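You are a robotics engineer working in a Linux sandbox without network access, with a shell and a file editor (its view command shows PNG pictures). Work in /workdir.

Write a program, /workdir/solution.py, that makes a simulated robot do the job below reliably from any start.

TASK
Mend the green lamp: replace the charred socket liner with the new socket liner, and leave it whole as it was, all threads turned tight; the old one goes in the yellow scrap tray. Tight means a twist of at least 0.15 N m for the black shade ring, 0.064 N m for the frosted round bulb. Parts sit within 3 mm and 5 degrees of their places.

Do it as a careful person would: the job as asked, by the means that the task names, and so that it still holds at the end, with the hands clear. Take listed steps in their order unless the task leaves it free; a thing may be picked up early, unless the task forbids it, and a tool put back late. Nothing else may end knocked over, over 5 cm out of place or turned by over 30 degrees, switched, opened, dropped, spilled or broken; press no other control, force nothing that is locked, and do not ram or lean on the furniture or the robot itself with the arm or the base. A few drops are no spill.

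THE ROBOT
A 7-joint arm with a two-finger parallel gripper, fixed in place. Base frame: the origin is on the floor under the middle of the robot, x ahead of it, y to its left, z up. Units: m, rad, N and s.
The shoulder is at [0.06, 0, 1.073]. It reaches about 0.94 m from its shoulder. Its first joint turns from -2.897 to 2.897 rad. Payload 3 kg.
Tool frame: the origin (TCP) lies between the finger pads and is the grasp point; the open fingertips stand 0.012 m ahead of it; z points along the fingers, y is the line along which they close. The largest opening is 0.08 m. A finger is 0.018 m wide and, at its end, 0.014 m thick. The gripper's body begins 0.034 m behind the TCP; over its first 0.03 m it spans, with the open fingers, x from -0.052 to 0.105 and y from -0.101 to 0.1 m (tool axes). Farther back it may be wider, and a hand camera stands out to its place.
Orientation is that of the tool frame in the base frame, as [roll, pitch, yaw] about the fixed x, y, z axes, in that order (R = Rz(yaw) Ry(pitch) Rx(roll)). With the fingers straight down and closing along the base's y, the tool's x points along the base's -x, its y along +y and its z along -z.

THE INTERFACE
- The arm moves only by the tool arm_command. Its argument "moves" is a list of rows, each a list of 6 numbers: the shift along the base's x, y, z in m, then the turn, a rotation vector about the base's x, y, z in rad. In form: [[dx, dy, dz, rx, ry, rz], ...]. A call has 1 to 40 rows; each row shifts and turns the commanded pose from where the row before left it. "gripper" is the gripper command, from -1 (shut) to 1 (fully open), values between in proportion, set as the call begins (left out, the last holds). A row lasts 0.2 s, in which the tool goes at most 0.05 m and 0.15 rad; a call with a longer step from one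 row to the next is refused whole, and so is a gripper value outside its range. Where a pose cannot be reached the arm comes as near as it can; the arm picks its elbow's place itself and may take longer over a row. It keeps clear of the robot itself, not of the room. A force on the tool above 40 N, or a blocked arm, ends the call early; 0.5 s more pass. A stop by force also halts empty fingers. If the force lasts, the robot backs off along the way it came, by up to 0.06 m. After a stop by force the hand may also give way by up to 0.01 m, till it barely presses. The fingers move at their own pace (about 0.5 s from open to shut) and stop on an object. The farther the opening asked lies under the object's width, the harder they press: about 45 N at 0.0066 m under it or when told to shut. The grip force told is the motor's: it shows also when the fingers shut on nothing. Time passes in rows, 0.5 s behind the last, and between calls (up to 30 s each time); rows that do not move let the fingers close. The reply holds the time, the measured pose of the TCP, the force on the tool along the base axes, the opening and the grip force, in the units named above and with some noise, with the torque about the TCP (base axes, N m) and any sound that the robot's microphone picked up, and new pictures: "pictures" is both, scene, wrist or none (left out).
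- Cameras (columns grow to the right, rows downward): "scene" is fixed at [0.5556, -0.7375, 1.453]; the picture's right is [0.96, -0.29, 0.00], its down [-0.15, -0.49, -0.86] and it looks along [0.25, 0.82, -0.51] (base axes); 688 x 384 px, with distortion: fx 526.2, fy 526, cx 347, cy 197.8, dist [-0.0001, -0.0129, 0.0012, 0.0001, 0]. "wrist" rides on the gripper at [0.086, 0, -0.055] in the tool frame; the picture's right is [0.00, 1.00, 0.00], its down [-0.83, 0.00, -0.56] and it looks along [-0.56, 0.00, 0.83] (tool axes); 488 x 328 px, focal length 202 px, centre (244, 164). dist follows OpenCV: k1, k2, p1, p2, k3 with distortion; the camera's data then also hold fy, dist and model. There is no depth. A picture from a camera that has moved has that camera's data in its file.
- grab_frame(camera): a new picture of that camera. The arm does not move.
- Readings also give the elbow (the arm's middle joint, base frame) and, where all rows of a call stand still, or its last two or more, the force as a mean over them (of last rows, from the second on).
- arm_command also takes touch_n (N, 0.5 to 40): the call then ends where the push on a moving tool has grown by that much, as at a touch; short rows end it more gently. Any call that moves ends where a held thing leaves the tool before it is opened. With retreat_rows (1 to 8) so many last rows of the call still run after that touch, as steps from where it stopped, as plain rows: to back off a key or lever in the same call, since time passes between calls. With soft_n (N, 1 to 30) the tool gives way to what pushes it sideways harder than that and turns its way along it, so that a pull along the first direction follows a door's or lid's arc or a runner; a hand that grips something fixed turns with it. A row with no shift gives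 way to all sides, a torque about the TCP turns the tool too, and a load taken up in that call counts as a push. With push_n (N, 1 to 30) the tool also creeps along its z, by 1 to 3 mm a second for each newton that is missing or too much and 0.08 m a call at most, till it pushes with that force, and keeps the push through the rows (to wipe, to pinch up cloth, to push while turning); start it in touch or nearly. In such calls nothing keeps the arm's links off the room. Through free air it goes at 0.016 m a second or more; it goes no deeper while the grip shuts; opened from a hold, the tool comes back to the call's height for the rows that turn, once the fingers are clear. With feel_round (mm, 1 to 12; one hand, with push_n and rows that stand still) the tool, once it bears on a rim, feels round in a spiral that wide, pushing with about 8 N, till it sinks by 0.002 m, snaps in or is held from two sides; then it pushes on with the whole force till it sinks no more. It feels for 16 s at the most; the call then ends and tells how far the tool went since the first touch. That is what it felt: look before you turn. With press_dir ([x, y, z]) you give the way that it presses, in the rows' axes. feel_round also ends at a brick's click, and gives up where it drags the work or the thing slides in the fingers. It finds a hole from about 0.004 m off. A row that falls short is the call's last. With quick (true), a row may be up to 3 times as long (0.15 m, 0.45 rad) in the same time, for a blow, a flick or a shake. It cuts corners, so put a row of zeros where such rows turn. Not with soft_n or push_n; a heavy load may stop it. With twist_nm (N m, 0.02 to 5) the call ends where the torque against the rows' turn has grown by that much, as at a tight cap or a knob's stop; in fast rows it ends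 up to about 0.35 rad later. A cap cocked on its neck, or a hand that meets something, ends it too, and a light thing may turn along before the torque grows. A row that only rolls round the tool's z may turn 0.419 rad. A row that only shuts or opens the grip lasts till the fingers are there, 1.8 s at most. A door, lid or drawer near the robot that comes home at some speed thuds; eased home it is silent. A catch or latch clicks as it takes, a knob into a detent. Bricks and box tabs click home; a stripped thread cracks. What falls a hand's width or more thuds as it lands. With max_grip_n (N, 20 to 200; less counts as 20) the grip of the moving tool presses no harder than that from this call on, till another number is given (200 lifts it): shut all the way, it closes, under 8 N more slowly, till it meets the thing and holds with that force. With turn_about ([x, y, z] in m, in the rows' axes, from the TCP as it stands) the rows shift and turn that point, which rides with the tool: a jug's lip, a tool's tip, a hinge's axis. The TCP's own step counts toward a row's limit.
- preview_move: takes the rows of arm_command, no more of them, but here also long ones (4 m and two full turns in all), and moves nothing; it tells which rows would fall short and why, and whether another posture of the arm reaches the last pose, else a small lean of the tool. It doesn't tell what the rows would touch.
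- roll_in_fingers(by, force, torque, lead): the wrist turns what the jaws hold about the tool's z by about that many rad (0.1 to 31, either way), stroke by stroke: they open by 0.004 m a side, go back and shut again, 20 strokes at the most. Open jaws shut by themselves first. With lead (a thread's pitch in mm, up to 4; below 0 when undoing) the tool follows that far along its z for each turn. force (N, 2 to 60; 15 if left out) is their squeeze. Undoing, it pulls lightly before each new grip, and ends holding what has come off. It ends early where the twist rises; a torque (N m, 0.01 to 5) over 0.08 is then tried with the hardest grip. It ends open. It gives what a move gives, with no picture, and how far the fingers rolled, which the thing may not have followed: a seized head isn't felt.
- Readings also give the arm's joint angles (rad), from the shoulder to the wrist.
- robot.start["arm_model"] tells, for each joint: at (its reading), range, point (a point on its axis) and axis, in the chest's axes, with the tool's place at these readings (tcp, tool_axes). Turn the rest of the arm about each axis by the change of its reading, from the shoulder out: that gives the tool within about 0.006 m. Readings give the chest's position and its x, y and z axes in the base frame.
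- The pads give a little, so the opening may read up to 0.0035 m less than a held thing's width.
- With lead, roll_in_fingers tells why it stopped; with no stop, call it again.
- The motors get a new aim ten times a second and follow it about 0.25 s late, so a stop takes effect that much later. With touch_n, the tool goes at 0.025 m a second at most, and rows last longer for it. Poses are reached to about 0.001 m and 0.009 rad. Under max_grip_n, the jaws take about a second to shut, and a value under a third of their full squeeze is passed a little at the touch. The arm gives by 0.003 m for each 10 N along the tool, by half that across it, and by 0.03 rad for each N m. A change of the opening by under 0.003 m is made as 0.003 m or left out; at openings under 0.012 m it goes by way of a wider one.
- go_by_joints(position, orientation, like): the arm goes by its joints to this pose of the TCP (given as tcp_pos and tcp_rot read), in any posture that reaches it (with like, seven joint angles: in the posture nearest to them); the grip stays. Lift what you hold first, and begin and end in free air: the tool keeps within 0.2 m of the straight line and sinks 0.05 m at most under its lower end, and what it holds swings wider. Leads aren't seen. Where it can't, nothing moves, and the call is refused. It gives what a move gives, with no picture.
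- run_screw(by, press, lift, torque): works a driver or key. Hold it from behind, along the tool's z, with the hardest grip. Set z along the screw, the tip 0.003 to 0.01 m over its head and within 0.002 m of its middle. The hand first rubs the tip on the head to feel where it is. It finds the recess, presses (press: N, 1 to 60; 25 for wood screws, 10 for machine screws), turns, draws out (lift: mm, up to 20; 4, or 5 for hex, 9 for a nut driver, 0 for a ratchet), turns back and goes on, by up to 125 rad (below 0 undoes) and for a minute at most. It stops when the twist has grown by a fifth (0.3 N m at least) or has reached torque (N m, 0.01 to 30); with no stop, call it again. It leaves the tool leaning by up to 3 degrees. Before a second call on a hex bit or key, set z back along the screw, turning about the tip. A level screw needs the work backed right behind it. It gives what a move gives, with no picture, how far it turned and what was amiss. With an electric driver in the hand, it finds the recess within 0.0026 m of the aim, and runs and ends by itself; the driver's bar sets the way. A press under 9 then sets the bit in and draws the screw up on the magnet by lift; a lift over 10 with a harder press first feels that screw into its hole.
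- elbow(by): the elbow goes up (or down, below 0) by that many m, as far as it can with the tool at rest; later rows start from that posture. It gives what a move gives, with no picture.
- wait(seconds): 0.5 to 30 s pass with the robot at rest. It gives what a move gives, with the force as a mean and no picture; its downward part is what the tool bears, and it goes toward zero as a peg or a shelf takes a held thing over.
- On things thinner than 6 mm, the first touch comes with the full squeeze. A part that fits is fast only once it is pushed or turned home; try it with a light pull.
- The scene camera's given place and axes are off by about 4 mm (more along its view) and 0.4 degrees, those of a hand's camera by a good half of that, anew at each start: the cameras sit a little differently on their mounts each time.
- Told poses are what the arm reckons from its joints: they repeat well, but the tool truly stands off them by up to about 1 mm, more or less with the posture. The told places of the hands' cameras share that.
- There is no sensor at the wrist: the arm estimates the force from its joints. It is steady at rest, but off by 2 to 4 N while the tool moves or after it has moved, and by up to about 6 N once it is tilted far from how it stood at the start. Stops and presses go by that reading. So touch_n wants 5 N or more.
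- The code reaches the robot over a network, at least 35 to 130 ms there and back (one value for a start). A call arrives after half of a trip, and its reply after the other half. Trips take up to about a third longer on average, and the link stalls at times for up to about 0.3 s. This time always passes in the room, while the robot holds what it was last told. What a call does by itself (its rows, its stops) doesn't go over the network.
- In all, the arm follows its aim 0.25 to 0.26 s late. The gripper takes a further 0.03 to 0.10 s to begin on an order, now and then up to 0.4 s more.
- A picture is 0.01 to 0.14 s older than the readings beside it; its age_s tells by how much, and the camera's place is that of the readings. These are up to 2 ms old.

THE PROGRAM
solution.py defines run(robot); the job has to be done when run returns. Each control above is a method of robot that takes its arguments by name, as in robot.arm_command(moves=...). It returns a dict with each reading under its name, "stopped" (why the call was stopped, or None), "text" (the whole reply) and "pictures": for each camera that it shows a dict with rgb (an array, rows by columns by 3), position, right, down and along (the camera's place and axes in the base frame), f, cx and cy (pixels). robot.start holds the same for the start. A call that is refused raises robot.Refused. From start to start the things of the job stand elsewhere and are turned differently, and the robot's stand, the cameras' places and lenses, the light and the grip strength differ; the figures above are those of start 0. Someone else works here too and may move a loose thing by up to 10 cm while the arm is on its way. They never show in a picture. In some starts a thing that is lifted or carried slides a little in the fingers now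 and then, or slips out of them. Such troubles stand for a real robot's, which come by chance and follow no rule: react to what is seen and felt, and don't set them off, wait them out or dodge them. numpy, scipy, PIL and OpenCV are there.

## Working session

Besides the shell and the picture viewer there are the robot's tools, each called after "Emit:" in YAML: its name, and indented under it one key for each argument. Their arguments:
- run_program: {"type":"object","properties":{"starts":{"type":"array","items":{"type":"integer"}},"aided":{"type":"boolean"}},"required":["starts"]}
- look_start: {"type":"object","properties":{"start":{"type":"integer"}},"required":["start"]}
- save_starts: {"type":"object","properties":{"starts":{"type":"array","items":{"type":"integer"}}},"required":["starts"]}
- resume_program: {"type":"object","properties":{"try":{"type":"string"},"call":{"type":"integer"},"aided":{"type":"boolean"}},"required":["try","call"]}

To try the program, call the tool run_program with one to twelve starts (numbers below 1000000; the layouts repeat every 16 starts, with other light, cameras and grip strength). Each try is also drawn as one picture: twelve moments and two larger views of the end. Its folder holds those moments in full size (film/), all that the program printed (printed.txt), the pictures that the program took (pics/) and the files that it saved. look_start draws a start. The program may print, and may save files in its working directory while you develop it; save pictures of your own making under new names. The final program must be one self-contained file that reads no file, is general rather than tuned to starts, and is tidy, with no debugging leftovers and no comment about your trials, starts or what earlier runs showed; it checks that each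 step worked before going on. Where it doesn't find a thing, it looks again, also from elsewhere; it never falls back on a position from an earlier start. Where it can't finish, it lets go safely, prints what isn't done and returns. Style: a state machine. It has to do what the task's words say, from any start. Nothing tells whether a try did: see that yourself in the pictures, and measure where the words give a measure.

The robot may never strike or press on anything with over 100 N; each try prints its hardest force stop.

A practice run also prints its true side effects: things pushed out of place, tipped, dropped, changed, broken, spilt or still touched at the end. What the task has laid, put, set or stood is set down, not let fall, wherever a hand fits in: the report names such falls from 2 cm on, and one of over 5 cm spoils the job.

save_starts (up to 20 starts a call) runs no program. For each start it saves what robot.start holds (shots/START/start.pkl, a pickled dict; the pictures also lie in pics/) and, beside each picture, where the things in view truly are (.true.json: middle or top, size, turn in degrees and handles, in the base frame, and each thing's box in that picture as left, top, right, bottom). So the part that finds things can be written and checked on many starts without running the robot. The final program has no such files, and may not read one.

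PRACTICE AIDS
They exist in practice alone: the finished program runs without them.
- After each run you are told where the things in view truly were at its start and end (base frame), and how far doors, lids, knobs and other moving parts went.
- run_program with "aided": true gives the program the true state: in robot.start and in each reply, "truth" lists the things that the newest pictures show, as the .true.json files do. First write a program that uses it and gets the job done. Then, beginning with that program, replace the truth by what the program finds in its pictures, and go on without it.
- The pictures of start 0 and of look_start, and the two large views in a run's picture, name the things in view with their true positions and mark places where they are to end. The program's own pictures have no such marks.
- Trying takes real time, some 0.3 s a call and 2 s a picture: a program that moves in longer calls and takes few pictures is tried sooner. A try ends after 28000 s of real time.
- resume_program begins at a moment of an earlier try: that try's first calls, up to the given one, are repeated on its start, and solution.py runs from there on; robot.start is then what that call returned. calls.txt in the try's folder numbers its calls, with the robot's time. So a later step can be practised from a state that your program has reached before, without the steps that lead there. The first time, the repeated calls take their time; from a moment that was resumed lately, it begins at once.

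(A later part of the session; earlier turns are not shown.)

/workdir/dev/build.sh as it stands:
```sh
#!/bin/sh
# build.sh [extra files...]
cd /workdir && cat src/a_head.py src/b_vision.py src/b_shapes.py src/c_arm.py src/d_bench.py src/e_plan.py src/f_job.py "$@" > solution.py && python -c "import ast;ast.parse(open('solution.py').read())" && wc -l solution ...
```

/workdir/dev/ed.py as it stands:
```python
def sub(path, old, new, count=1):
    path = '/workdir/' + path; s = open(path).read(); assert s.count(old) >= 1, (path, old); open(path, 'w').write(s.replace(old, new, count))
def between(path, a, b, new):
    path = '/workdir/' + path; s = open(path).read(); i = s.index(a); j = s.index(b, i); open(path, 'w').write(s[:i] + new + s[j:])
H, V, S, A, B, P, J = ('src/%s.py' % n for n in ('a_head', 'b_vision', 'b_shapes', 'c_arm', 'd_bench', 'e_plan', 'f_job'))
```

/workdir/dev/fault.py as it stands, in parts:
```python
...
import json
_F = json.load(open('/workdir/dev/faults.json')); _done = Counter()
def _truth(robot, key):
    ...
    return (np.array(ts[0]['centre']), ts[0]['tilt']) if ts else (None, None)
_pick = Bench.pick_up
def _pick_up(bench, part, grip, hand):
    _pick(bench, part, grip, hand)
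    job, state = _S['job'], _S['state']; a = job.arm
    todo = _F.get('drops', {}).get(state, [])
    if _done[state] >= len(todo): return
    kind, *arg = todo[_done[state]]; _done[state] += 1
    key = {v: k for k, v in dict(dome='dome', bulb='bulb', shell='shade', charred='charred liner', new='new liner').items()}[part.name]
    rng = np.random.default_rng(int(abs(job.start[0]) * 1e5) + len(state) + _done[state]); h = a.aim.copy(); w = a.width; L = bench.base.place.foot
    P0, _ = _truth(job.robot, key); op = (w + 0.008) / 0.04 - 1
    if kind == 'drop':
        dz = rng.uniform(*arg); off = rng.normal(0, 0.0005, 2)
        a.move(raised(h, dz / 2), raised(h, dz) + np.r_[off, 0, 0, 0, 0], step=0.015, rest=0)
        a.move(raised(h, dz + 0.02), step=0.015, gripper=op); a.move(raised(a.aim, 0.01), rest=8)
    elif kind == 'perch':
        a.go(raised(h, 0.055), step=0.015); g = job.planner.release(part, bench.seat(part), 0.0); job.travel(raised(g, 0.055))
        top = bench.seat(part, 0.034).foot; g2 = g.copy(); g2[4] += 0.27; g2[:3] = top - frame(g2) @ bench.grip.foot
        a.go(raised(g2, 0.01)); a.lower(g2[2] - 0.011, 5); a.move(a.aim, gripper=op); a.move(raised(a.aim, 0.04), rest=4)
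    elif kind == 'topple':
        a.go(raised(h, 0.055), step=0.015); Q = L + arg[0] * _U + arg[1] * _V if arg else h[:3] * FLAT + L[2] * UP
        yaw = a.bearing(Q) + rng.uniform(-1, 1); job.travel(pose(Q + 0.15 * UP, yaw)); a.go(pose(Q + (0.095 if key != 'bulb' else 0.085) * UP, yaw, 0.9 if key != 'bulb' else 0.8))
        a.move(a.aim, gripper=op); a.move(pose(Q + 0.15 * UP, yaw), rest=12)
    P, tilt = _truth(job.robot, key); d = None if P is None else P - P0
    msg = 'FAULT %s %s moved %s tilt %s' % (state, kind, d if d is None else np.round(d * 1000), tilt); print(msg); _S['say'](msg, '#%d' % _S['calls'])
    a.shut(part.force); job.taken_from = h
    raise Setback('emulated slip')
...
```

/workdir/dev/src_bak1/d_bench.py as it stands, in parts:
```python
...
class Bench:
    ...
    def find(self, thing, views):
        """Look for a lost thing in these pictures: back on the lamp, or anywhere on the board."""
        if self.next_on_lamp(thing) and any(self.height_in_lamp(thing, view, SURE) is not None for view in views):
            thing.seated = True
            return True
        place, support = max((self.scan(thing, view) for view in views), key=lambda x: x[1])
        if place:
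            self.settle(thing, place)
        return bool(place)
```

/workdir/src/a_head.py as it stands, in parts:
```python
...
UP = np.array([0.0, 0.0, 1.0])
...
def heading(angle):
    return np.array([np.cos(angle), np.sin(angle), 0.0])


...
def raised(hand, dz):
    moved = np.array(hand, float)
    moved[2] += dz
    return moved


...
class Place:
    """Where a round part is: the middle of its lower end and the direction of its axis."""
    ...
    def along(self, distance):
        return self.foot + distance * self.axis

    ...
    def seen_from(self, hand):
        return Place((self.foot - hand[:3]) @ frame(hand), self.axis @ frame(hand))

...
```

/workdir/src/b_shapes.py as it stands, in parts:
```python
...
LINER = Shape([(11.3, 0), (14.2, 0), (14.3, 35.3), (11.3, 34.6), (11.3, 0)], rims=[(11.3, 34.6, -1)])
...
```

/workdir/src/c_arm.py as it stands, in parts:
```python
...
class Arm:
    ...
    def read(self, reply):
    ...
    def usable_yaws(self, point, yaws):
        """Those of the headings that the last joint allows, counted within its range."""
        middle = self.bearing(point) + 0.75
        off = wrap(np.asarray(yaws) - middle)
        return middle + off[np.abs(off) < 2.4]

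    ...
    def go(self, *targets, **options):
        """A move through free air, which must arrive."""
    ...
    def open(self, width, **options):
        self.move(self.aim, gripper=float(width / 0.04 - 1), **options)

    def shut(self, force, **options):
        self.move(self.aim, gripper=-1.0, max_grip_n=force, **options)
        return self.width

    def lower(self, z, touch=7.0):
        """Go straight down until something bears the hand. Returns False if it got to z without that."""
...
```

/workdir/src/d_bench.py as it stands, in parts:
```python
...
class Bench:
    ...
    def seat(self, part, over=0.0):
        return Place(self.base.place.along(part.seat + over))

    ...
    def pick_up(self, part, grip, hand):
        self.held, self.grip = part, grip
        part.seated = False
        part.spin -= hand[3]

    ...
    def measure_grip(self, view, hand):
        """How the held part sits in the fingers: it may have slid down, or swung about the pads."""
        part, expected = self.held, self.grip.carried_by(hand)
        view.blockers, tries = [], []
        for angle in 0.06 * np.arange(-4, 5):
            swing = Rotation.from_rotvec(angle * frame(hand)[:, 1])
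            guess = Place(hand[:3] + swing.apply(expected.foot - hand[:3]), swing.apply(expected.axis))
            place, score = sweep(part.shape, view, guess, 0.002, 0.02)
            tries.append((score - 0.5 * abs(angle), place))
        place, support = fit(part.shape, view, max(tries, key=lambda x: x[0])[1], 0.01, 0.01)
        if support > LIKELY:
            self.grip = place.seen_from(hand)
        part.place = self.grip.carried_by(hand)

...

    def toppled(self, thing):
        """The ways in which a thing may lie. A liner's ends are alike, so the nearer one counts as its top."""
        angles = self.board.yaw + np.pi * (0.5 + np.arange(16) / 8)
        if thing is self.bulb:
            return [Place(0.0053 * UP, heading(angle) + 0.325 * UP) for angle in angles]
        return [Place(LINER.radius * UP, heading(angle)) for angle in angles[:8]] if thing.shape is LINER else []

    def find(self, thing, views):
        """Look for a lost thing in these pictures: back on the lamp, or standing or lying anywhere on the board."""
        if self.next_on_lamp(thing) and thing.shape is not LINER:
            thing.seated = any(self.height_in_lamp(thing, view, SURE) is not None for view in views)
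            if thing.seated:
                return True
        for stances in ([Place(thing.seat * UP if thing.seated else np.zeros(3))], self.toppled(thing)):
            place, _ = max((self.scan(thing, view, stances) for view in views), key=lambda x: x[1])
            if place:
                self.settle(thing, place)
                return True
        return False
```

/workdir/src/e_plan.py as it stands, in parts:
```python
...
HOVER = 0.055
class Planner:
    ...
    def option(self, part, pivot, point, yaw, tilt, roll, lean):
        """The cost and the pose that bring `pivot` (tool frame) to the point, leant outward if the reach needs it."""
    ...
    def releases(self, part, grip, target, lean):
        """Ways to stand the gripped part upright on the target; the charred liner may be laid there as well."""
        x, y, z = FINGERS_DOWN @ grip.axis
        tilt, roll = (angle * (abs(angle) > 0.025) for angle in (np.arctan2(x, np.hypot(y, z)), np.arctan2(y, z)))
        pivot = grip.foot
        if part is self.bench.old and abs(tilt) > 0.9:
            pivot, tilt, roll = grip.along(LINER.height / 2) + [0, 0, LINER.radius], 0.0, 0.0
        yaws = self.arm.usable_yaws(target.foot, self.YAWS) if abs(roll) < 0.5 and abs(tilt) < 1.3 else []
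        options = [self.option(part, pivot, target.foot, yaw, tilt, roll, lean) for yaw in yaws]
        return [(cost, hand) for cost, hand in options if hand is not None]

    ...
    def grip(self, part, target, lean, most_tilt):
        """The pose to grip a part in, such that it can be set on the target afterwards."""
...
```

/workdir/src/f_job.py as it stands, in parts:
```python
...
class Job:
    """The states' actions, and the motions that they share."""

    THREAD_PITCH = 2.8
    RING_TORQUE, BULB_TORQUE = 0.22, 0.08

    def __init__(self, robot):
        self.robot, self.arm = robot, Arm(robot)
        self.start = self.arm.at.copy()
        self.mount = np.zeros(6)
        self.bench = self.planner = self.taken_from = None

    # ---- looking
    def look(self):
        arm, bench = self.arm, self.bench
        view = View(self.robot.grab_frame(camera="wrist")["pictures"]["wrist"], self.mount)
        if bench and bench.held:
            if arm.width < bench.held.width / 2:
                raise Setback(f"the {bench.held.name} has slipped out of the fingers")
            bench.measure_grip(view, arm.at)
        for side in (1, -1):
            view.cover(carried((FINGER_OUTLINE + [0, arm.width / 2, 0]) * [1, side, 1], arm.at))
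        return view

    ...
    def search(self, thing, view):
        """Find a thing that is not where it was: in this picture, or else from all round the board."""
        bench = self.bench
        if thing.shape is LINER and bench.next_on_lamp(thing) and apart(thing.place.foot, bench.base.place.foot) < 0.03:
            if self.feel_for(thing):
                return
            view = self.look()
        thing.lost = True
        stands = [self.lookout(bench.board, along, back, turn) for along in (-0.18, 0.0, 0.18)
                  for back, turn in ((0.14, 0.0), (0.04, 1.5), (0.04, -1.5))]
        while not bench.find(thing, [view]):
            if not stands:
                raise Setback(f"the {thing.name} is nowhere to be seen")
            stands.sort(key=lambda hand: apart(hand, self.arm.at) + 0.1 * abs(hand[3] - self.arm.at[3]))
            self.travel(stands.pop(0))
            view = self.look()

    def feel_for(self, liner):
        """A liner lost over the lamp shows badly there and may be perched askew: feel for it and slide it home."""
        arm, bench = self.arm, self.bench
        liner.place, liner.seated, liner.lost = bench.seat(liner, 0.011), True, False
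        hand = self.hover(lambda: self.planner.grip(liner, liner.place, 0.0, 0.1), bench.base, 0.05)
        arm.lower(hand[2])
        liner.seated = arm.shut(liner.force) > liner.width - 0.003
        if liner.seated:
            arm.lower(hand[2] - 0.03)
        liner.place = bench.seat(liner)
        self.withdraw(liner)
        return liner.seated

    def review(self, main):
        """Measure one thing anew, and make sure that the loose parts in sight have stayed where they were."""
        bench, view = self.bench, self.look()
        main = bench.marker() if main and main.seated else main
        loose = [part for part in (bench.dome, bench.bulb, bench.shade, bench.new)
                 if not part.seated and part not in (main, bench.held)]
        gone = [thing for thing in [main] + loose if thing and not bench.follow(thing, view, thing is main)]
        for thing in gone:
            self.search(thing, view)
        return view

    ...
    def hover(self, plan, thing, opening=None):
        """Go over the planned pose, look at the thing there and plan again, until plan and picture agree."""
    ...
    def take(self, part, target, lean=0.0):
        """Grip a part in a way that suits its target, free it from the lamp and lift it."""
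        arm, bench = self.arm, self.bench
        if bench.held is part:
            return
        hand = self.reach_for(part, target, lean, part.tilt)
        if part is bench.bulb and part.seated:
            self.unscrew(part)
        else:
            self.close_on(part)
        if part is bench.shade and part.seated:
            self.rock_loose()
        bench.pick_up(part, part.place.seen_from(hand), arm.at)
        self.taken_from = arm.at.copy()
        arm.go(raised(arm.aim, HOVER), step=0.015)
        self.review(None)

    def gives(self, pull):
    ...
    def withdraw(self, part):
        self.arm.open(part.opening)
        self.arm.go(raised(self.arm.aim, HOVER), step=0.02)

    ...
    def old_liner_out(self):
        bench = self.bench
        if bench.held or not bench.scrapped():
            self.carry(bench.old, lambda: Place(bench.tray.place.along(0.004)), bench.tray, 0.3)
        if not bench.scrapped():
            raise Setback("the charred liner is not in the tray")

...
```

```bash
cd /workdir; sed -n '/BULB_OUT/,$p' runs/046_start6/log.txt | cut -c1-200
```

```text
   53 BULB_OUT #32
   57   look 12 #34 [0.6, 0.333, 0.93, 2.093, -0.0, -0.006] w 0.0624
   57     review bulb | err base [0.1, 0.6, -0.6] bulb [0.1, 0.6, -0.6]
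   57       match bulb 0.97 [-0.1 -0.4 -3.5] lean 0.000
  126       #37 roll [0.6007, 0.3319, 0.8819] 1.223 w 0.0647 F [0.2, -1.5, 0.3] Mz -0.11  fingers rolled: -14.835
  143       #38 roll [0.6002, 0.3326, 0.8886] 1.227 w 0.0427 F [1.3, 0.2, -0.7] Mz -0.06 it has come off its thread and is still held fingers rolled: -3.142
  148 FAULT bulb_out drop moved [ 1.  0. -6.] tilt 0 #45
  150   SETBACK emulated slip
  151       #47 wait [0.6001, 0.3325, 0.9481] 1.227 w 0.0 F [-0.4, -1.1, -0.7] Mz -0.07 
  154   look 13 #50 [0.6, 0.332, 1.004, 4.369, -0.0, 0.007] w 0.012
  154   SEARCH bulb [0.6   0.332 0.895]
  154       match bulb 0.98 [0.3 0.9 3.9] lean 0.000
  154   found [0.601 0.333 0.83 ]
  154 BULB_OUT #50
  159   look 14 #52 [0.602, 0.332, 0.939, 2.095, -0.0, 0.002] w 0.0622
  159     review bulb | err base [0.2, 0.7, -0.6] bulb [0.2, 0.7, 0.2]
  159       match bulb 0.94 [-0.  -0.5  3.6] lean 0.001
  167   look 15 #58 [0.602, 0.333, 0.943, 2.095, -0.002, -0.002] w 0.0437 grip [-1.6  0.1 54.3] [ 0.01   0.002 -1.   ]
  167     review None | err base [0.2, 0.7, -0.6] bulb [-0.4, 1.2, -1.3]
  170   look 16 #60 [0.666, 0.234, 0.86, 2.095, -0.002, -0.002] w 0.0437 grip [-1.4  0.  53.9] [ 0.013  0.004 -1.   ]
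  170     review bulb block | err base [0.2, 0.7, -0.6] bulb [-1.0, 0.9, -1.0]
  176       #62 arm_ [0.6653, 0.2329, 0.8041] -1.047 w 0.0437 F [-0.3, 0.5, 1.6] Mz 0.02 stopped in row 14: the force on the tool changed by as much as w
  177       #63 arm_ [0.6654, 0.2329, 0.8041] -1.047 w 0.0437 F [-1.1, 0.5, 1.8] Mz -0.03 stopped in row 2: the force on the tool changed by as much as wa
  179   look 17 #66 [0.666, 0.232, 0.858, 2.095, -0.002, -0.002] w 0.0617
  179     review bulb | err base [0.2, 0.7, -0.6] bulb [-0.3, -0.0, -0.3]
  179 SHADE_OFF #66
  182   look 18 #68 [0.602, 0.332, 0.889, 1.573, 0.003, -0.002] w 0.0617
  182     review shade | err base [0.2, 0.6, -0.6] shade [0.2, 0.6, -0.6]
  186       #70 arm_ [0.6027, 0.3333, 0.8351] -1.569 w 0.0616 F [-0.6, 0.2, 1.2] Mz -0.01 stopped in row 14: the force on the tool changed by as much as w
  187       #71 arm_ [0.6026, 0.3331, 0.8351] -1.567 w 0.0616 F [-0.3, -0.1, 1.1] Mz -0.01 stopped in row 3: the force on the tool changed by as much as wa
  190       #73 arm_ [0.6026, 0.3328, 0.835] -1.567 w 0.0477 F [-0.4, -0.3, -0.3] Mz 0.0  heard: pop
  194   look 19 #77 [0.602, 0.332, 0.895, 1.569, -0.0, -0.002] w 0.0477 grip [-0.7 -0.  30.8] [ 0.001  0.009 -1.   ]
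  194     review None | err base [0.2, 0.6, -0.6] shade [-0.1, 0.2, -0.8]
  199   look 20 #79 [0.648, 0.476, 0.836, 1.571, -0.0, -0.002] w 0.0477 grip [-0.6 -0.1 30.6] [ 0.003  0.009 -1.   ]
  199     review None | err base [0.2, 0.6, -0.6] shade [-0.2, 0.7, 0.1]
  205       #81 arm_ [0.6476, 0.4759, 0.781] -1.571 w 0.0477 F [-0.2, -1.4, 0.3] Mz -0.09 stopped in row 14: the force on the tool changed by as much as w
  206       #82 arm_ [0.6474, 0.4757, 0.781] -1.571 w 0.0477 F [-0.4, -1.2, 1.2] Mz -0.08 stopped in row 3: the force on the tool changed by as much as wa
  208   look 21 #85 [0.647, 0.476, 0.835, 1.571, -0.0, -0.0] w 0.0598
  208     review shade | err base [0.2, 0.6, -0.6] shade [-0.5, 0.1, -0.8]
  208 OLD_LINER_OUT #85
  212   look 22 #87 [0.602, 0.333, 0.881, 1.702, 0.003, -0.004] w 0.0358
  212     review charred liner | err base [0.3, 0.7, -0.6] old [-0.7, 0.7, -0.6]
  224       #96 arm_ [0.6026, 0.3273, 0.858] -1.445 w 0.0283 F [-0.7, 0.2, -0.5] Mz -0.01 stopped in row 5: the force on the tool changed by as much as wa
  225       #97 arm_ [0.6026, 0.3271, 0.856] -1.445 w 0.0283 F [-1.3, 1.1, -0.3] Mz 0.1 stopped in row 2: the force on the tool changed by as much as wa
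  226       #98 arm_ [0.6023, 0.3276, 0.8516] -1.445 w 0.0283 F [-2.0, 1.3, 0.5] Mz 0.08 stopped in row 2: the force on the tool changed by as much as wa
  228       #99 arm_ [0.6024, 0.3276, 0.8515] -1.445 w 0.0283 F [-3.4, 1.3, 0.8] Mz 0.08 stopped in row 1: the force on the tool changed by as much as wa
  231 FAULT old_liner_out perch moved [ 0. -3. 22.] tilt 12 #103
  233   SETBACK emulated slip
  234       #105 wait [0.6028, 0.3265, 0.8911] -1.443 w 0.0 F [-0.3, 0.5, -0.6] Mz 0.03 
  237   look 23 #108 [0.603, 0.327, 0.946, 1.699, 0.274, -0.001] w 0.012
  237   SEARCH charred liner [0.602 0.332 0.87 ]
  239   look 24 #110 [0.601, 0.333, 0.893, 1.702, -0.0, 0.001] w 0.05
  239     review lamp | err base [0.5, 0.8, -0.6]
  247       #114 arm_ [0.601, 0.3333, 0.8356] -1.442 w 0.0286 F [-2.4, -1.1, -0.1] Mz -0.07 stopped in row 3: the force on the tool changed by as much as wa
  248       #115 arm_ [0.6011, 0.3334, 0.8355] -1.442 w 0.0286 F [-2.6, -1.6, 0.1] Mz -0.06 stopped in row 2: the force on the tool changed by as much as wa
  250   found [0.601 0.333 0.804]
  250 OLD_LINER_OUT #117
  252   look 25 #119 [0.602, 0.333, 0.882, 1.7, -0.003, 0.0] w 0.0356
  252     review charred liner | err base [0.6, 0.5, -0.6] old [0.6, 0.5, -0.6]
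  271 FAULT old_liner_out topple moved [112. -54. -58.] tilt 90 #131
  273   SETBACK emulated slip
  274       #133 wait [0.7253, 0.3162, 0.9002] -2.862 w 0.0 F [-0.9, -0.2, -1.3] Mz -0.1 
  277   look 26 #136 [0.725, 0.316, 0.955, 0.28, -0.006, -0.001] w 0.012
  277   SEARCH charred liner [0.725 0.316 0.878]
  288   look 27 #138 [0.746, 0.236, 1.041, -0.716, -0.0, -0.004] w 0.012
  288   found [0.73  0.285 0.764]
  288 OLD_LINER_OUT #138
  304   look 28 #142 [0.71, 0.277, 0.822, 3.507, 0.403, 0.004] w 0.036
  304     review charred liner | err base [0.6, 0.5, -0.6] old [17.5, 7.1, 14.7] tilt 90
  312   look 29 #147 [0.711, 0.277, 0.824, 3.5, 0.398, -0.002] w 0.0272 grip [21.8 -0.1 -5.1] [-0.917 -0.003  0.399]
  312     review None | err base [0.6, 0.5, -0.6] old [16.5, 6.0, 17.1] tilt 90
  324   look 30 #151 [0.751, 0.166, 0.825, -1.313, -0.005, -0.006] w 0.0272 grip [21.8  0.2 -4.8] [-0.919 -0.001  0.394]
  324     review scrap tray | err base [0.6, 0.5, -0.6] old [-3.6, 15.9, 29.1] tilt 113
  329       #153 arm_ [0.7498, 0.166, 0.7758] 1.829 w 0.0272 F [-0.3, -0.8, -0.3] Mz 0.02 stopped in row 12: the force on the tool changed by as much as w
  330       #154 arm_ [0.7497, 0.166, 0.7758] 1.829 w 0.0272 F [-0.9, -0.5, 0.0] Mz -0.08 stopped in row 3: the force on the tool changed by as much as wa
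  332   look 31 #157 [0.75, 0.166, 0.83, -1.313, -0.005, -0.006] w 0.0361
  332       match charred liner 0.93 [-1.8  8.1 -9.6] lean 1.706
  332     review charred liner | err base [0.6, 0.5, -0.6] old [-4.5, 17.2, 20.1] tilt 90
  332 NEW_LINER_IN #157
  338   look 32 #159 [0.516, 0.429, 0.829, -0.788, -0.002, -0.004] w 0.04
  338     review new liner | err base [0.6, 0.5, -0.6] new [-0.1, 0.7, -0.3]
  351       #168 arm_ [0.5978, 0.3373, 0.8559] 2.351 w 0.0274 F [-1.3, -2.1, -0.4] Mz 0.04 stopped in row 5: the force on the tool changed by as much as wa
  352       #169 arm_ [0.5977, 0.3372, 0.8559] 2.351 w 0.0274 F [-1.7, -1.3, -0.5] Mz -0.02 stopped in row 2: the force on the tool changed by as much as wa
  355 FAULT new_liner_in perch moved [ 82. -93.  81.] tilt 19 #173
  357   SETBACK emulated slip
  358       #175 wait [0.5975, 0.3374, 0.8957] 2.351 w 0.0 F [-1.1, -0.2, 1.2] Mz -0.04 
  361   look 33 #178 [0.597, 0.337, 0.951, -0.791, 0.267, -0.007] w 0.012
  361   SEARCH new liner [0.601 0.333 0.874]
  363   look 34 #180 [0.602, 0.332, 0.893, -0.784, 0.007, 0.004] w 0.05
  363     review lamp | err base [0.4, 0.8, -0.6]
  370       #184 arm_ [0.6015, 0.3328, 0.8363] 2.358 w 0.0277 F [0.2, -1.5, -0.1] Mz 0.07 stopped in row 3: the force on the tool changed by as much as wa
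  371       #185 arm_ [0.6014, 0.3328, 0.8362] 2.358 w 0.0277 F [0.4, -1.3, 0.3] Mz 0.04 stopped in row 2: the force on the tool changed by as much as wa
  374   found [0.601 0.333 0.804]
  374 NEW_LINER_IN #187
  374 SHADE_ON #187
  376   look 35 #189 [0.648, 0.476, 0.835, -0.913, 0.002, 0.006] w 0.0596
  376     review shade | err base [0.4, 0.8, -0.6] shade [-0.2, -0.1, -1.1]
  381       #191 arm_ [0.6483, 0.4759, 0.7788] 2.229 w 0.0596 F [-0.6, 0.1, 1.0] Mz -0.06 stopped in row 14: the force on the tool changed by as much as w
  382       #192 arm_ [0.6483, 0.4759, 0.7788] 2.229 w 0.0596 F [-0.9, 0.1, 1.5] Mz -0.04 stopped in row 3: the force on the tool changed by as much as wa
  386   look 36 #196 [0.648, 0.476, 0.835, -0.913, 0.002, 0.006] w 0.049 grip [ 0.1  0.7 28.7] [-0.002 -0.005 -1.   ]
  386     review None | err base [0.4, 0.8, -0.6] shade [0.2, 0.4, -0.9] tilt 1
  392   SETBACK the arm does not reach its aim
  394       #200 wait [0.6005, 0.3348, 0.8904] 2.225 w 0.049 F [2.6, 15.6, 23.9] Mz -0.02 
  395 SHADE_ON #201
  399   look 37 #205 [0.6, 0.332, 0.888, -0.915, -0.0, -0.004] w 0.049 grip [-0.7  0.9 28.2] [ 0.029  0.002 -1.   ]
  399     review lamp | err base [0.4, 0.8, -0.6] shade [0.8, -0.0, -0.4] tilt 2
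  405       #207 arm_ [0.6005, 0.3318, 0.8336] 2.227 w 0.049 F [-1.8, -1.7, 2.1] Mz 0.09 stopped in row 13: the force on the tool changed by as much as w
  406       #208 arm_ [0.6005, 0.3318, 0.8336] 2.227 w 0.049 F [-1.7, -1.4, 2.3] Mz 0.11 stopped in row 3: the force on the tool changed by as much as wa
  408   look 38 #211 [0.6, 0.332, 0.888, -0.915, -0.025, 0.002] w 0.0601
  408     review shade | err base [0.4, 0.8, -0.6] shade [-0.1, -0.1, -0.4]
  408 RING_TIGHT #211
  410   look 39 #213 [0.601, 0.333, 0.889, -0.915, -0.005, 0.004] w 0.0601
  410     review shade | err base [-0.2, 0.0, -0.6] shade [-0.2, 0.0, -1.6]
  414       #215 arm_ [0.6005, 0.3322, 0.8343] 2.227 w 0.0598 F [0.6, -1.1, 1.1] Mz -0.09 stopped in row 13: the force on the tool changed by as much as w
  415       #216 arm_ [0.6012, 0.3325, 0.8341] 2.227 w 0.0598 F [0.4, -1.1, 1.3] Mz -0.08 stopped in row 3: the force on the tool changed by as much as wa
  419       #219 arm_ [0.6008, 0.332, 0.8344] 2.227 w 0.0489 F [0.0, -1.0, 2.6] Mz -0.06 
  420       #220 arm_ [0.6009, 0.3321, 0.8343] 2.227 w 0.0489 F [-1.4, -1.8, 6.4] Mz -0.07 
  421       #221 arm_ [0.601, 0.3321, 0.8343] 2.227 w 0.0489 F [-2.2, -2.4, 8.6] Mz -0.06 
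  422       #222 arm_ [0.6009, 0.3321, 0.8342] 2.227 w 0.0489 F [-1.9, -3.5, 11.9] Mz -0.06 
  424       #223 arm_ [0.6011, 0.3322, 0.8342] 2.227 w 0.0489 F [-4.2, -3.6, 14.4] Mz -0.07 
  425       #224 arm_ [0.6011, 0.3322, 0.8342] 2.227 w 0.0489 F [-3.3, -4.3, 15.8] Mz -0.07 
  426       #225 arm_ [0.6007, 0.3319, 0.8332] 2.227 w 0.0489 F [-6.3, -4.9, 18.7] Mz -0.02  heard: snap
  452       #229 roll [0.601, 0.3317, 0.8413] 2.038 w 0.0792 F [1.1, 0.4, 0.0] Mz -0.1 the twist at the wrist rose to the torque asked for fingers rolled: 0.035
  454   look 40 #232 [0.6, 0.332, 0.896, -1.104, -0.003, 0.004] w 0.0595
  454     review shade | err base [0.3, 0.0, -0.6] shade [0.3, 0.0, -0.6]
  454 BULB_IN #232
  462   look 41 #235 [0.664, 0.234, 0.859, 2.095, -0.004, -0.0] w 0.0624
  462     review bulb | err base [0.3, 0.0, -0.6] bulb [-0.3, -0.0, -0.4]
  479 FAULT bulb_in topple moved [39. 28.  0.] tilt 180 #247
  481   SETBACK emulated slip
  482       #249 wait [0.7289, 0.2896, 0.9002] -1.786 w 0.0 F [0.6, -0.2, -0.5] Mz -0.07 
  485   look 42 #252 [0.729, 0.29, 0.956, 1.356, 0.007, -0.004] w 0.012
  485   SEARCH bulb [0.729 0.29  0.847]
  485       match bulb 0.34 [ 0.5 -1.3 -8.9] lean 0.001
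  501   look 43 #254 [0.747, 0.237, 1.041, 2.287, 0.002, 0.002] w 0.012
  501       match bulb 0.36 [-1.   0.3  0.5] lean 0.001
  501   found [0.669 0.298 0.756]
  501 BULB_IN #254
  501   SETBACK there is no way to grip the bulb
  513       #255 wait [0.7469, 0.2371, 1.0413] -0.857 w 0.012 F [0.7, 0.7, 1.5] Mz -0.05 
  514 BULB_IN #256
  514   SETBACK there is no way to grip the bulb
  516       #257 wait [0.747, 0.2371, 1.0413] -0.848 w 0.0239 F [0.2, 0.8, 1.1] Mz 0.0 
  517 BULB_IN #258
  517   SETBACK there is no way to grip the bulb
  519       #259 wait [0.747, 0.2371, 1.0413] -0.848 w 0.036 F [0.2, 0.7, 1.2] Mz 0.0 
  520 BULB_IN #260
  520   SETBACK there is no way to grip the bulb
  522       #261 wait [0.747, 0.2371, 1.0413] -0.848 w 0.048 F [0.1, 0.6, 1.1] Mz 0.01 
  523 BULB_IN #262
  523   SETBACK there is no way to grip the bulb
  526       #263 wait [0.747, 0.2371, 1.0413] -0.848 w 0.0601 F [0.2, 0.8, 1.1] Mz 0.01 
```

View /workdir/runs/046_start6/film.png

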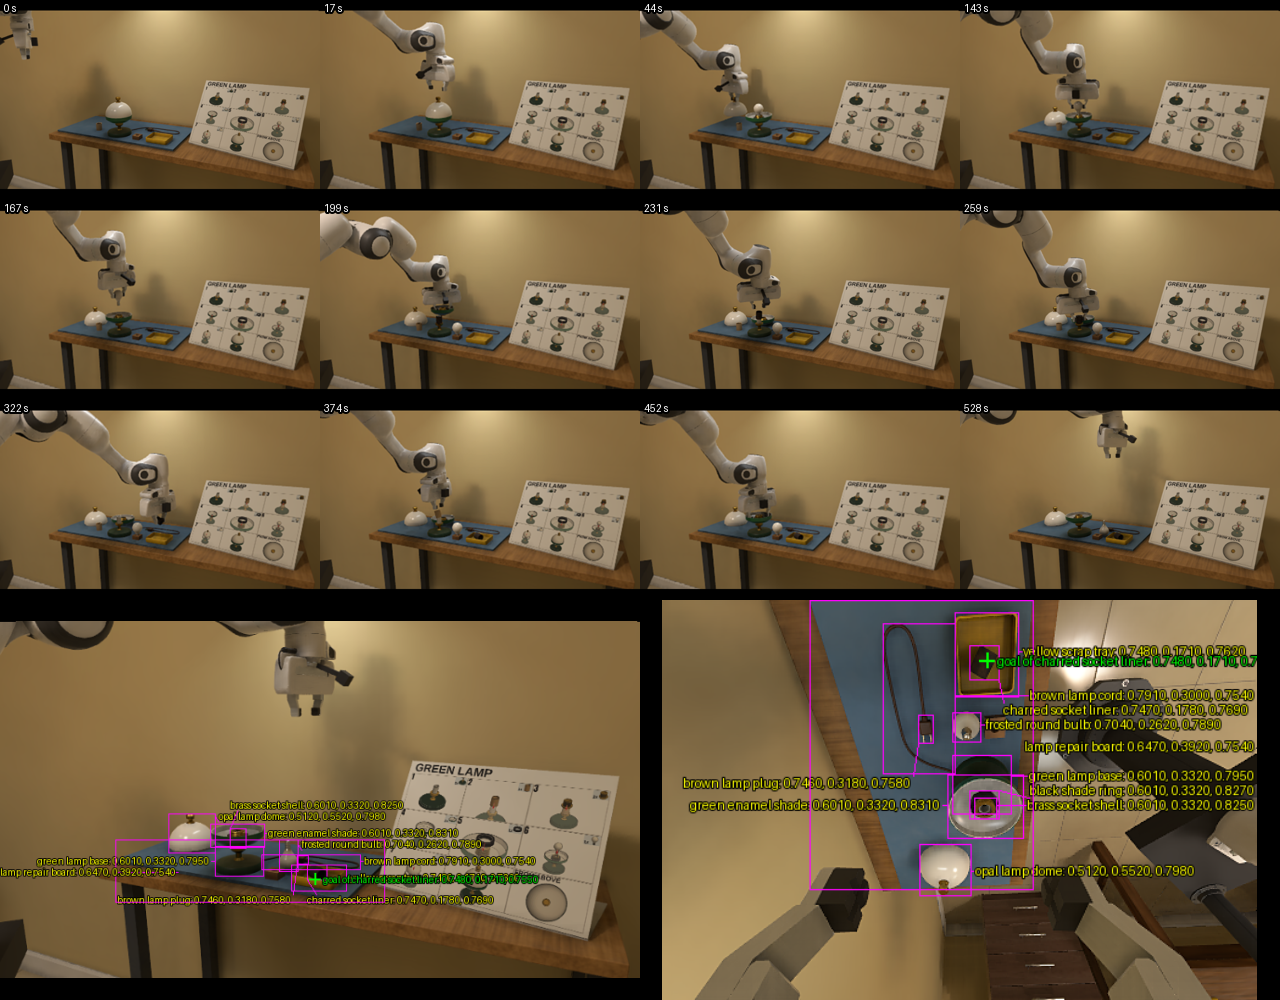

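```bash
cd /workdir; cat > /tmp/e.py <<'EOF'
import sys; sys.path.insert(0,'/workdir/dev')
from ed import *
between(B, '    def toppled', '    def find(', '')
between(B, '        for stances in ([Place(thing.seat', '            place, _ = max(', '''        standing = [Place(thing.seat * UP if thing.seated else np.zeros(3))]
        lying = [Place(LINER.radius * UP, heading(self.board.yaw + np.pi * (0.5 + k / 8))) for k in range(8)]
        for stances in (standing, lying) if thing.shape is LINER else (standing,):
''')
sub(B, '''"""Look for a lost thing in these pictures: back on the lamp, or standing or lying anywhere on the board."""''',
 '''"""Look for a lost thing in these pictures: back on the lamp, or anywhere on the board.
        A liner may lie; its ends are alike, so the nearer one counts as its top."""''')
sub(B, 'np.arange(-4, 5):', 'np.arange(-6, 7):')
between(P, '        pivot = grip.foot\n', '        return [(cost, hand)', '''        pivot, point = grip.foot, target.foot
        if part is self.bench.old and z < 0.6:
            pivot, point = grip.along(LINER.height / 2), target.along(LINER.radius)
            tilt, roll = np.arctan2(x, z) - np.sign(x) * np.pi / 2, 0.0
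        yaws = self.arm.usable_yaws(point, self.YAWS) if abs(roll) < 0.5 and abs(tilt) < 1.3 else []
        options = [self.option(part, pivot, point, yaw, tilt, roll, lean) for yaw in yaws]
''')
between(J, '    def feel_for(', '    def review(', '''    def feel_for(self, liner):
        """A liner lost over the lamp shows badly there, so the fingers feel for it.
        One that is perched on the core is lifted off; one in its seat is left there."""
        arm, bench = self.arm, self.bench

        def felt_at(z):
            arm.open(0.05)
            arm.lower(z)
            return arm.shut(liner.force) > liner.width - 0.003

        liner.place, liner.seated, liner.lost = bench.seat(liner, self.PERCH), True, False
        hand = self.hover(lambda: self.planner.grip(liner, liner.place, 0.0, 0.1), bench.base)
        if felt_at(hand[2]):
            self.lift(liner, hand)
            return True
        liner.place, liner.seated = bench.seat(liner), felt_at(hand[2] - self.PERCH)
        self.withdraw(liner)
        return liner.seated

''')
sub(J, '''        bench.pick_up(part, part.place.seen_from(hand), arm.at)
        self.taken_from = arm.at.copy()
        arm.go(raised(arm.aim, HOVER), step=0.015)
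        self.review(None)
''', '''        self.lift(part, hand)

    def lift(self, part, hand):
        """Raise a part that was gripped in that pose, and see how it sits in the fingers."""
        arm = self.arm
        self.bench.pick_up(part, part.place.seen_from(hand), arm.at)
        self.taken_from = arm.at.copy()
        arm.go(raised(arm.aim, HOVER), step=0.015)
        self.review(None)
''')
sub(J, '''        arm, bench = self.arm, self.bench
        if bench.held is part:
            return
''', '''        bench = self.bench
        if bench.held is part:
            return
''')
sub(J, '''    THREAD_PITCH = 2.8
''', '''    PERCH = 0.027
    THREAD_PITCH = 2.8
''')
sub(J, 'bench.tray, 0.3)', 'bench.tray, 0.5)')
EOF
python /tmp/e.py
cat > dev/faults.json <<'EOF'
{"drops": {"old_liner_out": [["perch"]],
 "new_liner_in": [["topple"], ["perch"]], "bulb_in": [["drop", 0.03, 0.05]]},
 "moved": ["shade_on:shade", "dome_on:dome", "bulb_out:bulb block", "old_liner_out:scrap tray"]}
EOF
sed -i 's/^_pick = Bench.pick_up$/_pick = Bench.pick_up; _skip = []/' dev/fault.py
python - <<'EOF'
s=open('/workdir/dev/fault.py').read()
s=s.replace("    if _done[state] >= len(todo): return\n","    import inspect\n    if _done[state] >= len(todo) or any(f.function == 'feel_for' for f in inspect.stack(0)): return\n")
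open('/workdir/dev/fault.py','w').write(s)
EOF
sh dev/build.sh dev/hook.py dev/fault.py
```

```text
1374 solution.py
```

Emit:
run_program:
  starts: [7,11]
  aided: true

```text
start 7: the program ran to its end; ended at 644 s after 289 calls; force stops 0; side effects: none; picture: runs/047_start7/film.png
truly, at the start (base frame, m): new socket liner middle [0.414, 0.41, 0.768], turned 144.0 degrees; green enamel shade middle [0.495, 0.368, 0.831], turned -45.0 degrees; opal lamp dome middle [0.495, 0.368, 0.886], turned -45.0 degrees; brass socket shell middle [0.495, 0.368, 0.825], turned -45.0 degrees; yellow scrap tray top [0.642, 0.206, 0.755], turned 45.0 degrees
truly, at the end (base frame, m): green enamel shade middle [0.495, 0.368, 0.831], turned -50.0 degrees; opal lamp dome middle [0.496, 0.368, 0.886], turned -45.0 degrees; brass socket shell middle [0.495, 0.368, 0.825], turned -50.0 degrees; charred socket liner middle [0.643, 0.206, 0.772], turned -52.0 degrees; yellow scrap tray top [0.642, 0.206, 0.755], turned 45.0 degrees; green lamp base middle [0.495, 0.368, 0.795], turned -48.0 degrees; yellow scrap tray middle [0.642, 0.206, 0.762], turned -45.0 degrees; brown lamp plug middle [0.64, 0.353, 0.758], turned 45.0 degrees; lamp repair board middle [0.541, 0.428, 0.754], turned -45.0 degrees; brown lamp cord middle [0.686, 0.335, 0.754]
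MOVED bulb_out:bulb block [ 0.024 -0.043  0.   ]
t=169 bulb_out searched bulb block: [0.583 0.227 0.751] -> [0.558 0.269 0.751] lean 0.00
FAULT old_liner_out perch moved [ 0.  1. -1.] tilt 0
t=241 Trying to put the charred liner in the scrap tray: emulated slip
t=264 old_liner_out searched charred liner: [0.495 0.368 0.87 ] -> [0.496 0.368 0.805] lean 0.00
MOVED old_liner_out:scrap tray [0.01  0.025 0.   ]
FAULT new_liner_in topple moved [-9. -4. -4.] tilt 90
t=318 Trying to fit the new liner: emulated slip
t=322 new_liner_in searched new liner: [0.415 0.411 0.878] -> [0.422 0.414 0.762] lean 1.58
t=351 Trying to fit the new liner: the arm does not reach its aim
t=361 Trying to fit the new liner: the new liner does not come to rest where it should
MOVED shade_on:shade [-0.006 -0.074  0.   ]
t=392 shade_on searched shade: [0.389 0.457 0.75 ] -> [0.396 0.531 0.752] lean 0.00
FAULT bulb_in drop moved [ 0. -4.  0.] tilt 8
t=472 Trying to screw the bulb in tight: emulated slip
t=492 bulb_in searched bulb: [0.558 0.268 0.83 ] -> [0.558 0.264 0.752] lean 0.00
MOVED dome_on:dome [0.003 0.04  0.   ]
t=616 dome_on searched dome: [0.546 0.551 0.751] -> [0.543 0.511 0.751] lean 0.00
The lamp is mended, and the charred liner is in the scrap tray.
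t=644 calls 289 pics 58

start 11: the program ran to its end; ended at 305 s after 136 calls; force stops 0; side effects: none; picture: runs/047_start11/film.png
truly, at the start (base frame, m): new socket liner middle [0.564, 0.558, 0.768], turned 57.0 degrees; green enamel shade middle [0.707, 0.438, 0.831], turned -45.0 degrees; opal lamp dome middle [0.707, 0.438, 0.886], turned -45.0 degrees; yellow scrap tray top [0.854, 0.277, 0.755], turned 45.0 degrees
truly, at the end (base frame, m): new socket liner middle [0.564, 0.558, 0.768], turned 57.0 degrees; green enamel shade middle [0.515, 0.666, 0.777], turned -45.0 degrees; opal lamp dome middle [0.69, 0.589, 0.798], turned -45.0 degrees; brass socket shell middle [0.515, 0.666, 0.77], turned -45.0 degrees; black shade ring middle [0.515, 0.666, 0.772], turned -45.0 degrees; frosted round bulb middle [0.77, 0.339, 0.789], turned 135.0 degrees; charred socket liner middle [0.707, 0.439, 0.822], turned -40.0 degrees; yellow scrap tray top [0.854, 0.277, 0.755], turned 45.0 degrees; green lamp base middle [0.707, 0.438, 0.795], turned -45.0 degrees; lamp repair board middle [0.753, 0.498, 0.754], turned -45.0 degrees; brown lamp plug middle [0.852, 0.424, 0.758], turned 45.0 degrees; brown lamp cord middle [0.897, 0.407, 0.754]; yellow scrap tray middle [0.854, 0.277, 0.762], turned -45.0 degrees
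MOVED bulb_out:bulb block [-0.088 -0.     0.   ]
t=178 bulb_out searched bulb block: [0.681 0.34  0.753] -> [0.771 0.34  0.753] lean 0.00
FAULT old_liner_out perch moved [ 0.  0. -1.] tilt 0
t=248 Trying to put the charred liner in the scrap tray: emulated slip
t=270 old_liner_out searched charred liner: [0.707 0.439 0.87 ] -> [0.708 0.439 0.807] lean 0.00
MOVED old_liner_out:scrap tray [0.047 0.06  0.   ]
t=281 Trying to put the charred liner in the scrap tray: there is no way to set the charred liner down
t=285 Trying to put the charred liner in the scrap tray: there is no way to set the charred liner down
t=289 Trying to put the charred liner in the scrap tray: there is no way to set the charred liner down
t=290 Trying to put the charred liner in the scrap tray: there is no way to set the charred liner down
t=292 Trying to put the charred liner in the scrap tray: there is no way to set the charred liner down
Not done: put the charred liner in the scrap tray; fit the new liner; put the shell back, with shade and ring; press the shell home and tighten the ring; screw the bulb in tight; put the dome back; check the lamp and the tray
t=305 calls 136 pics 31
```

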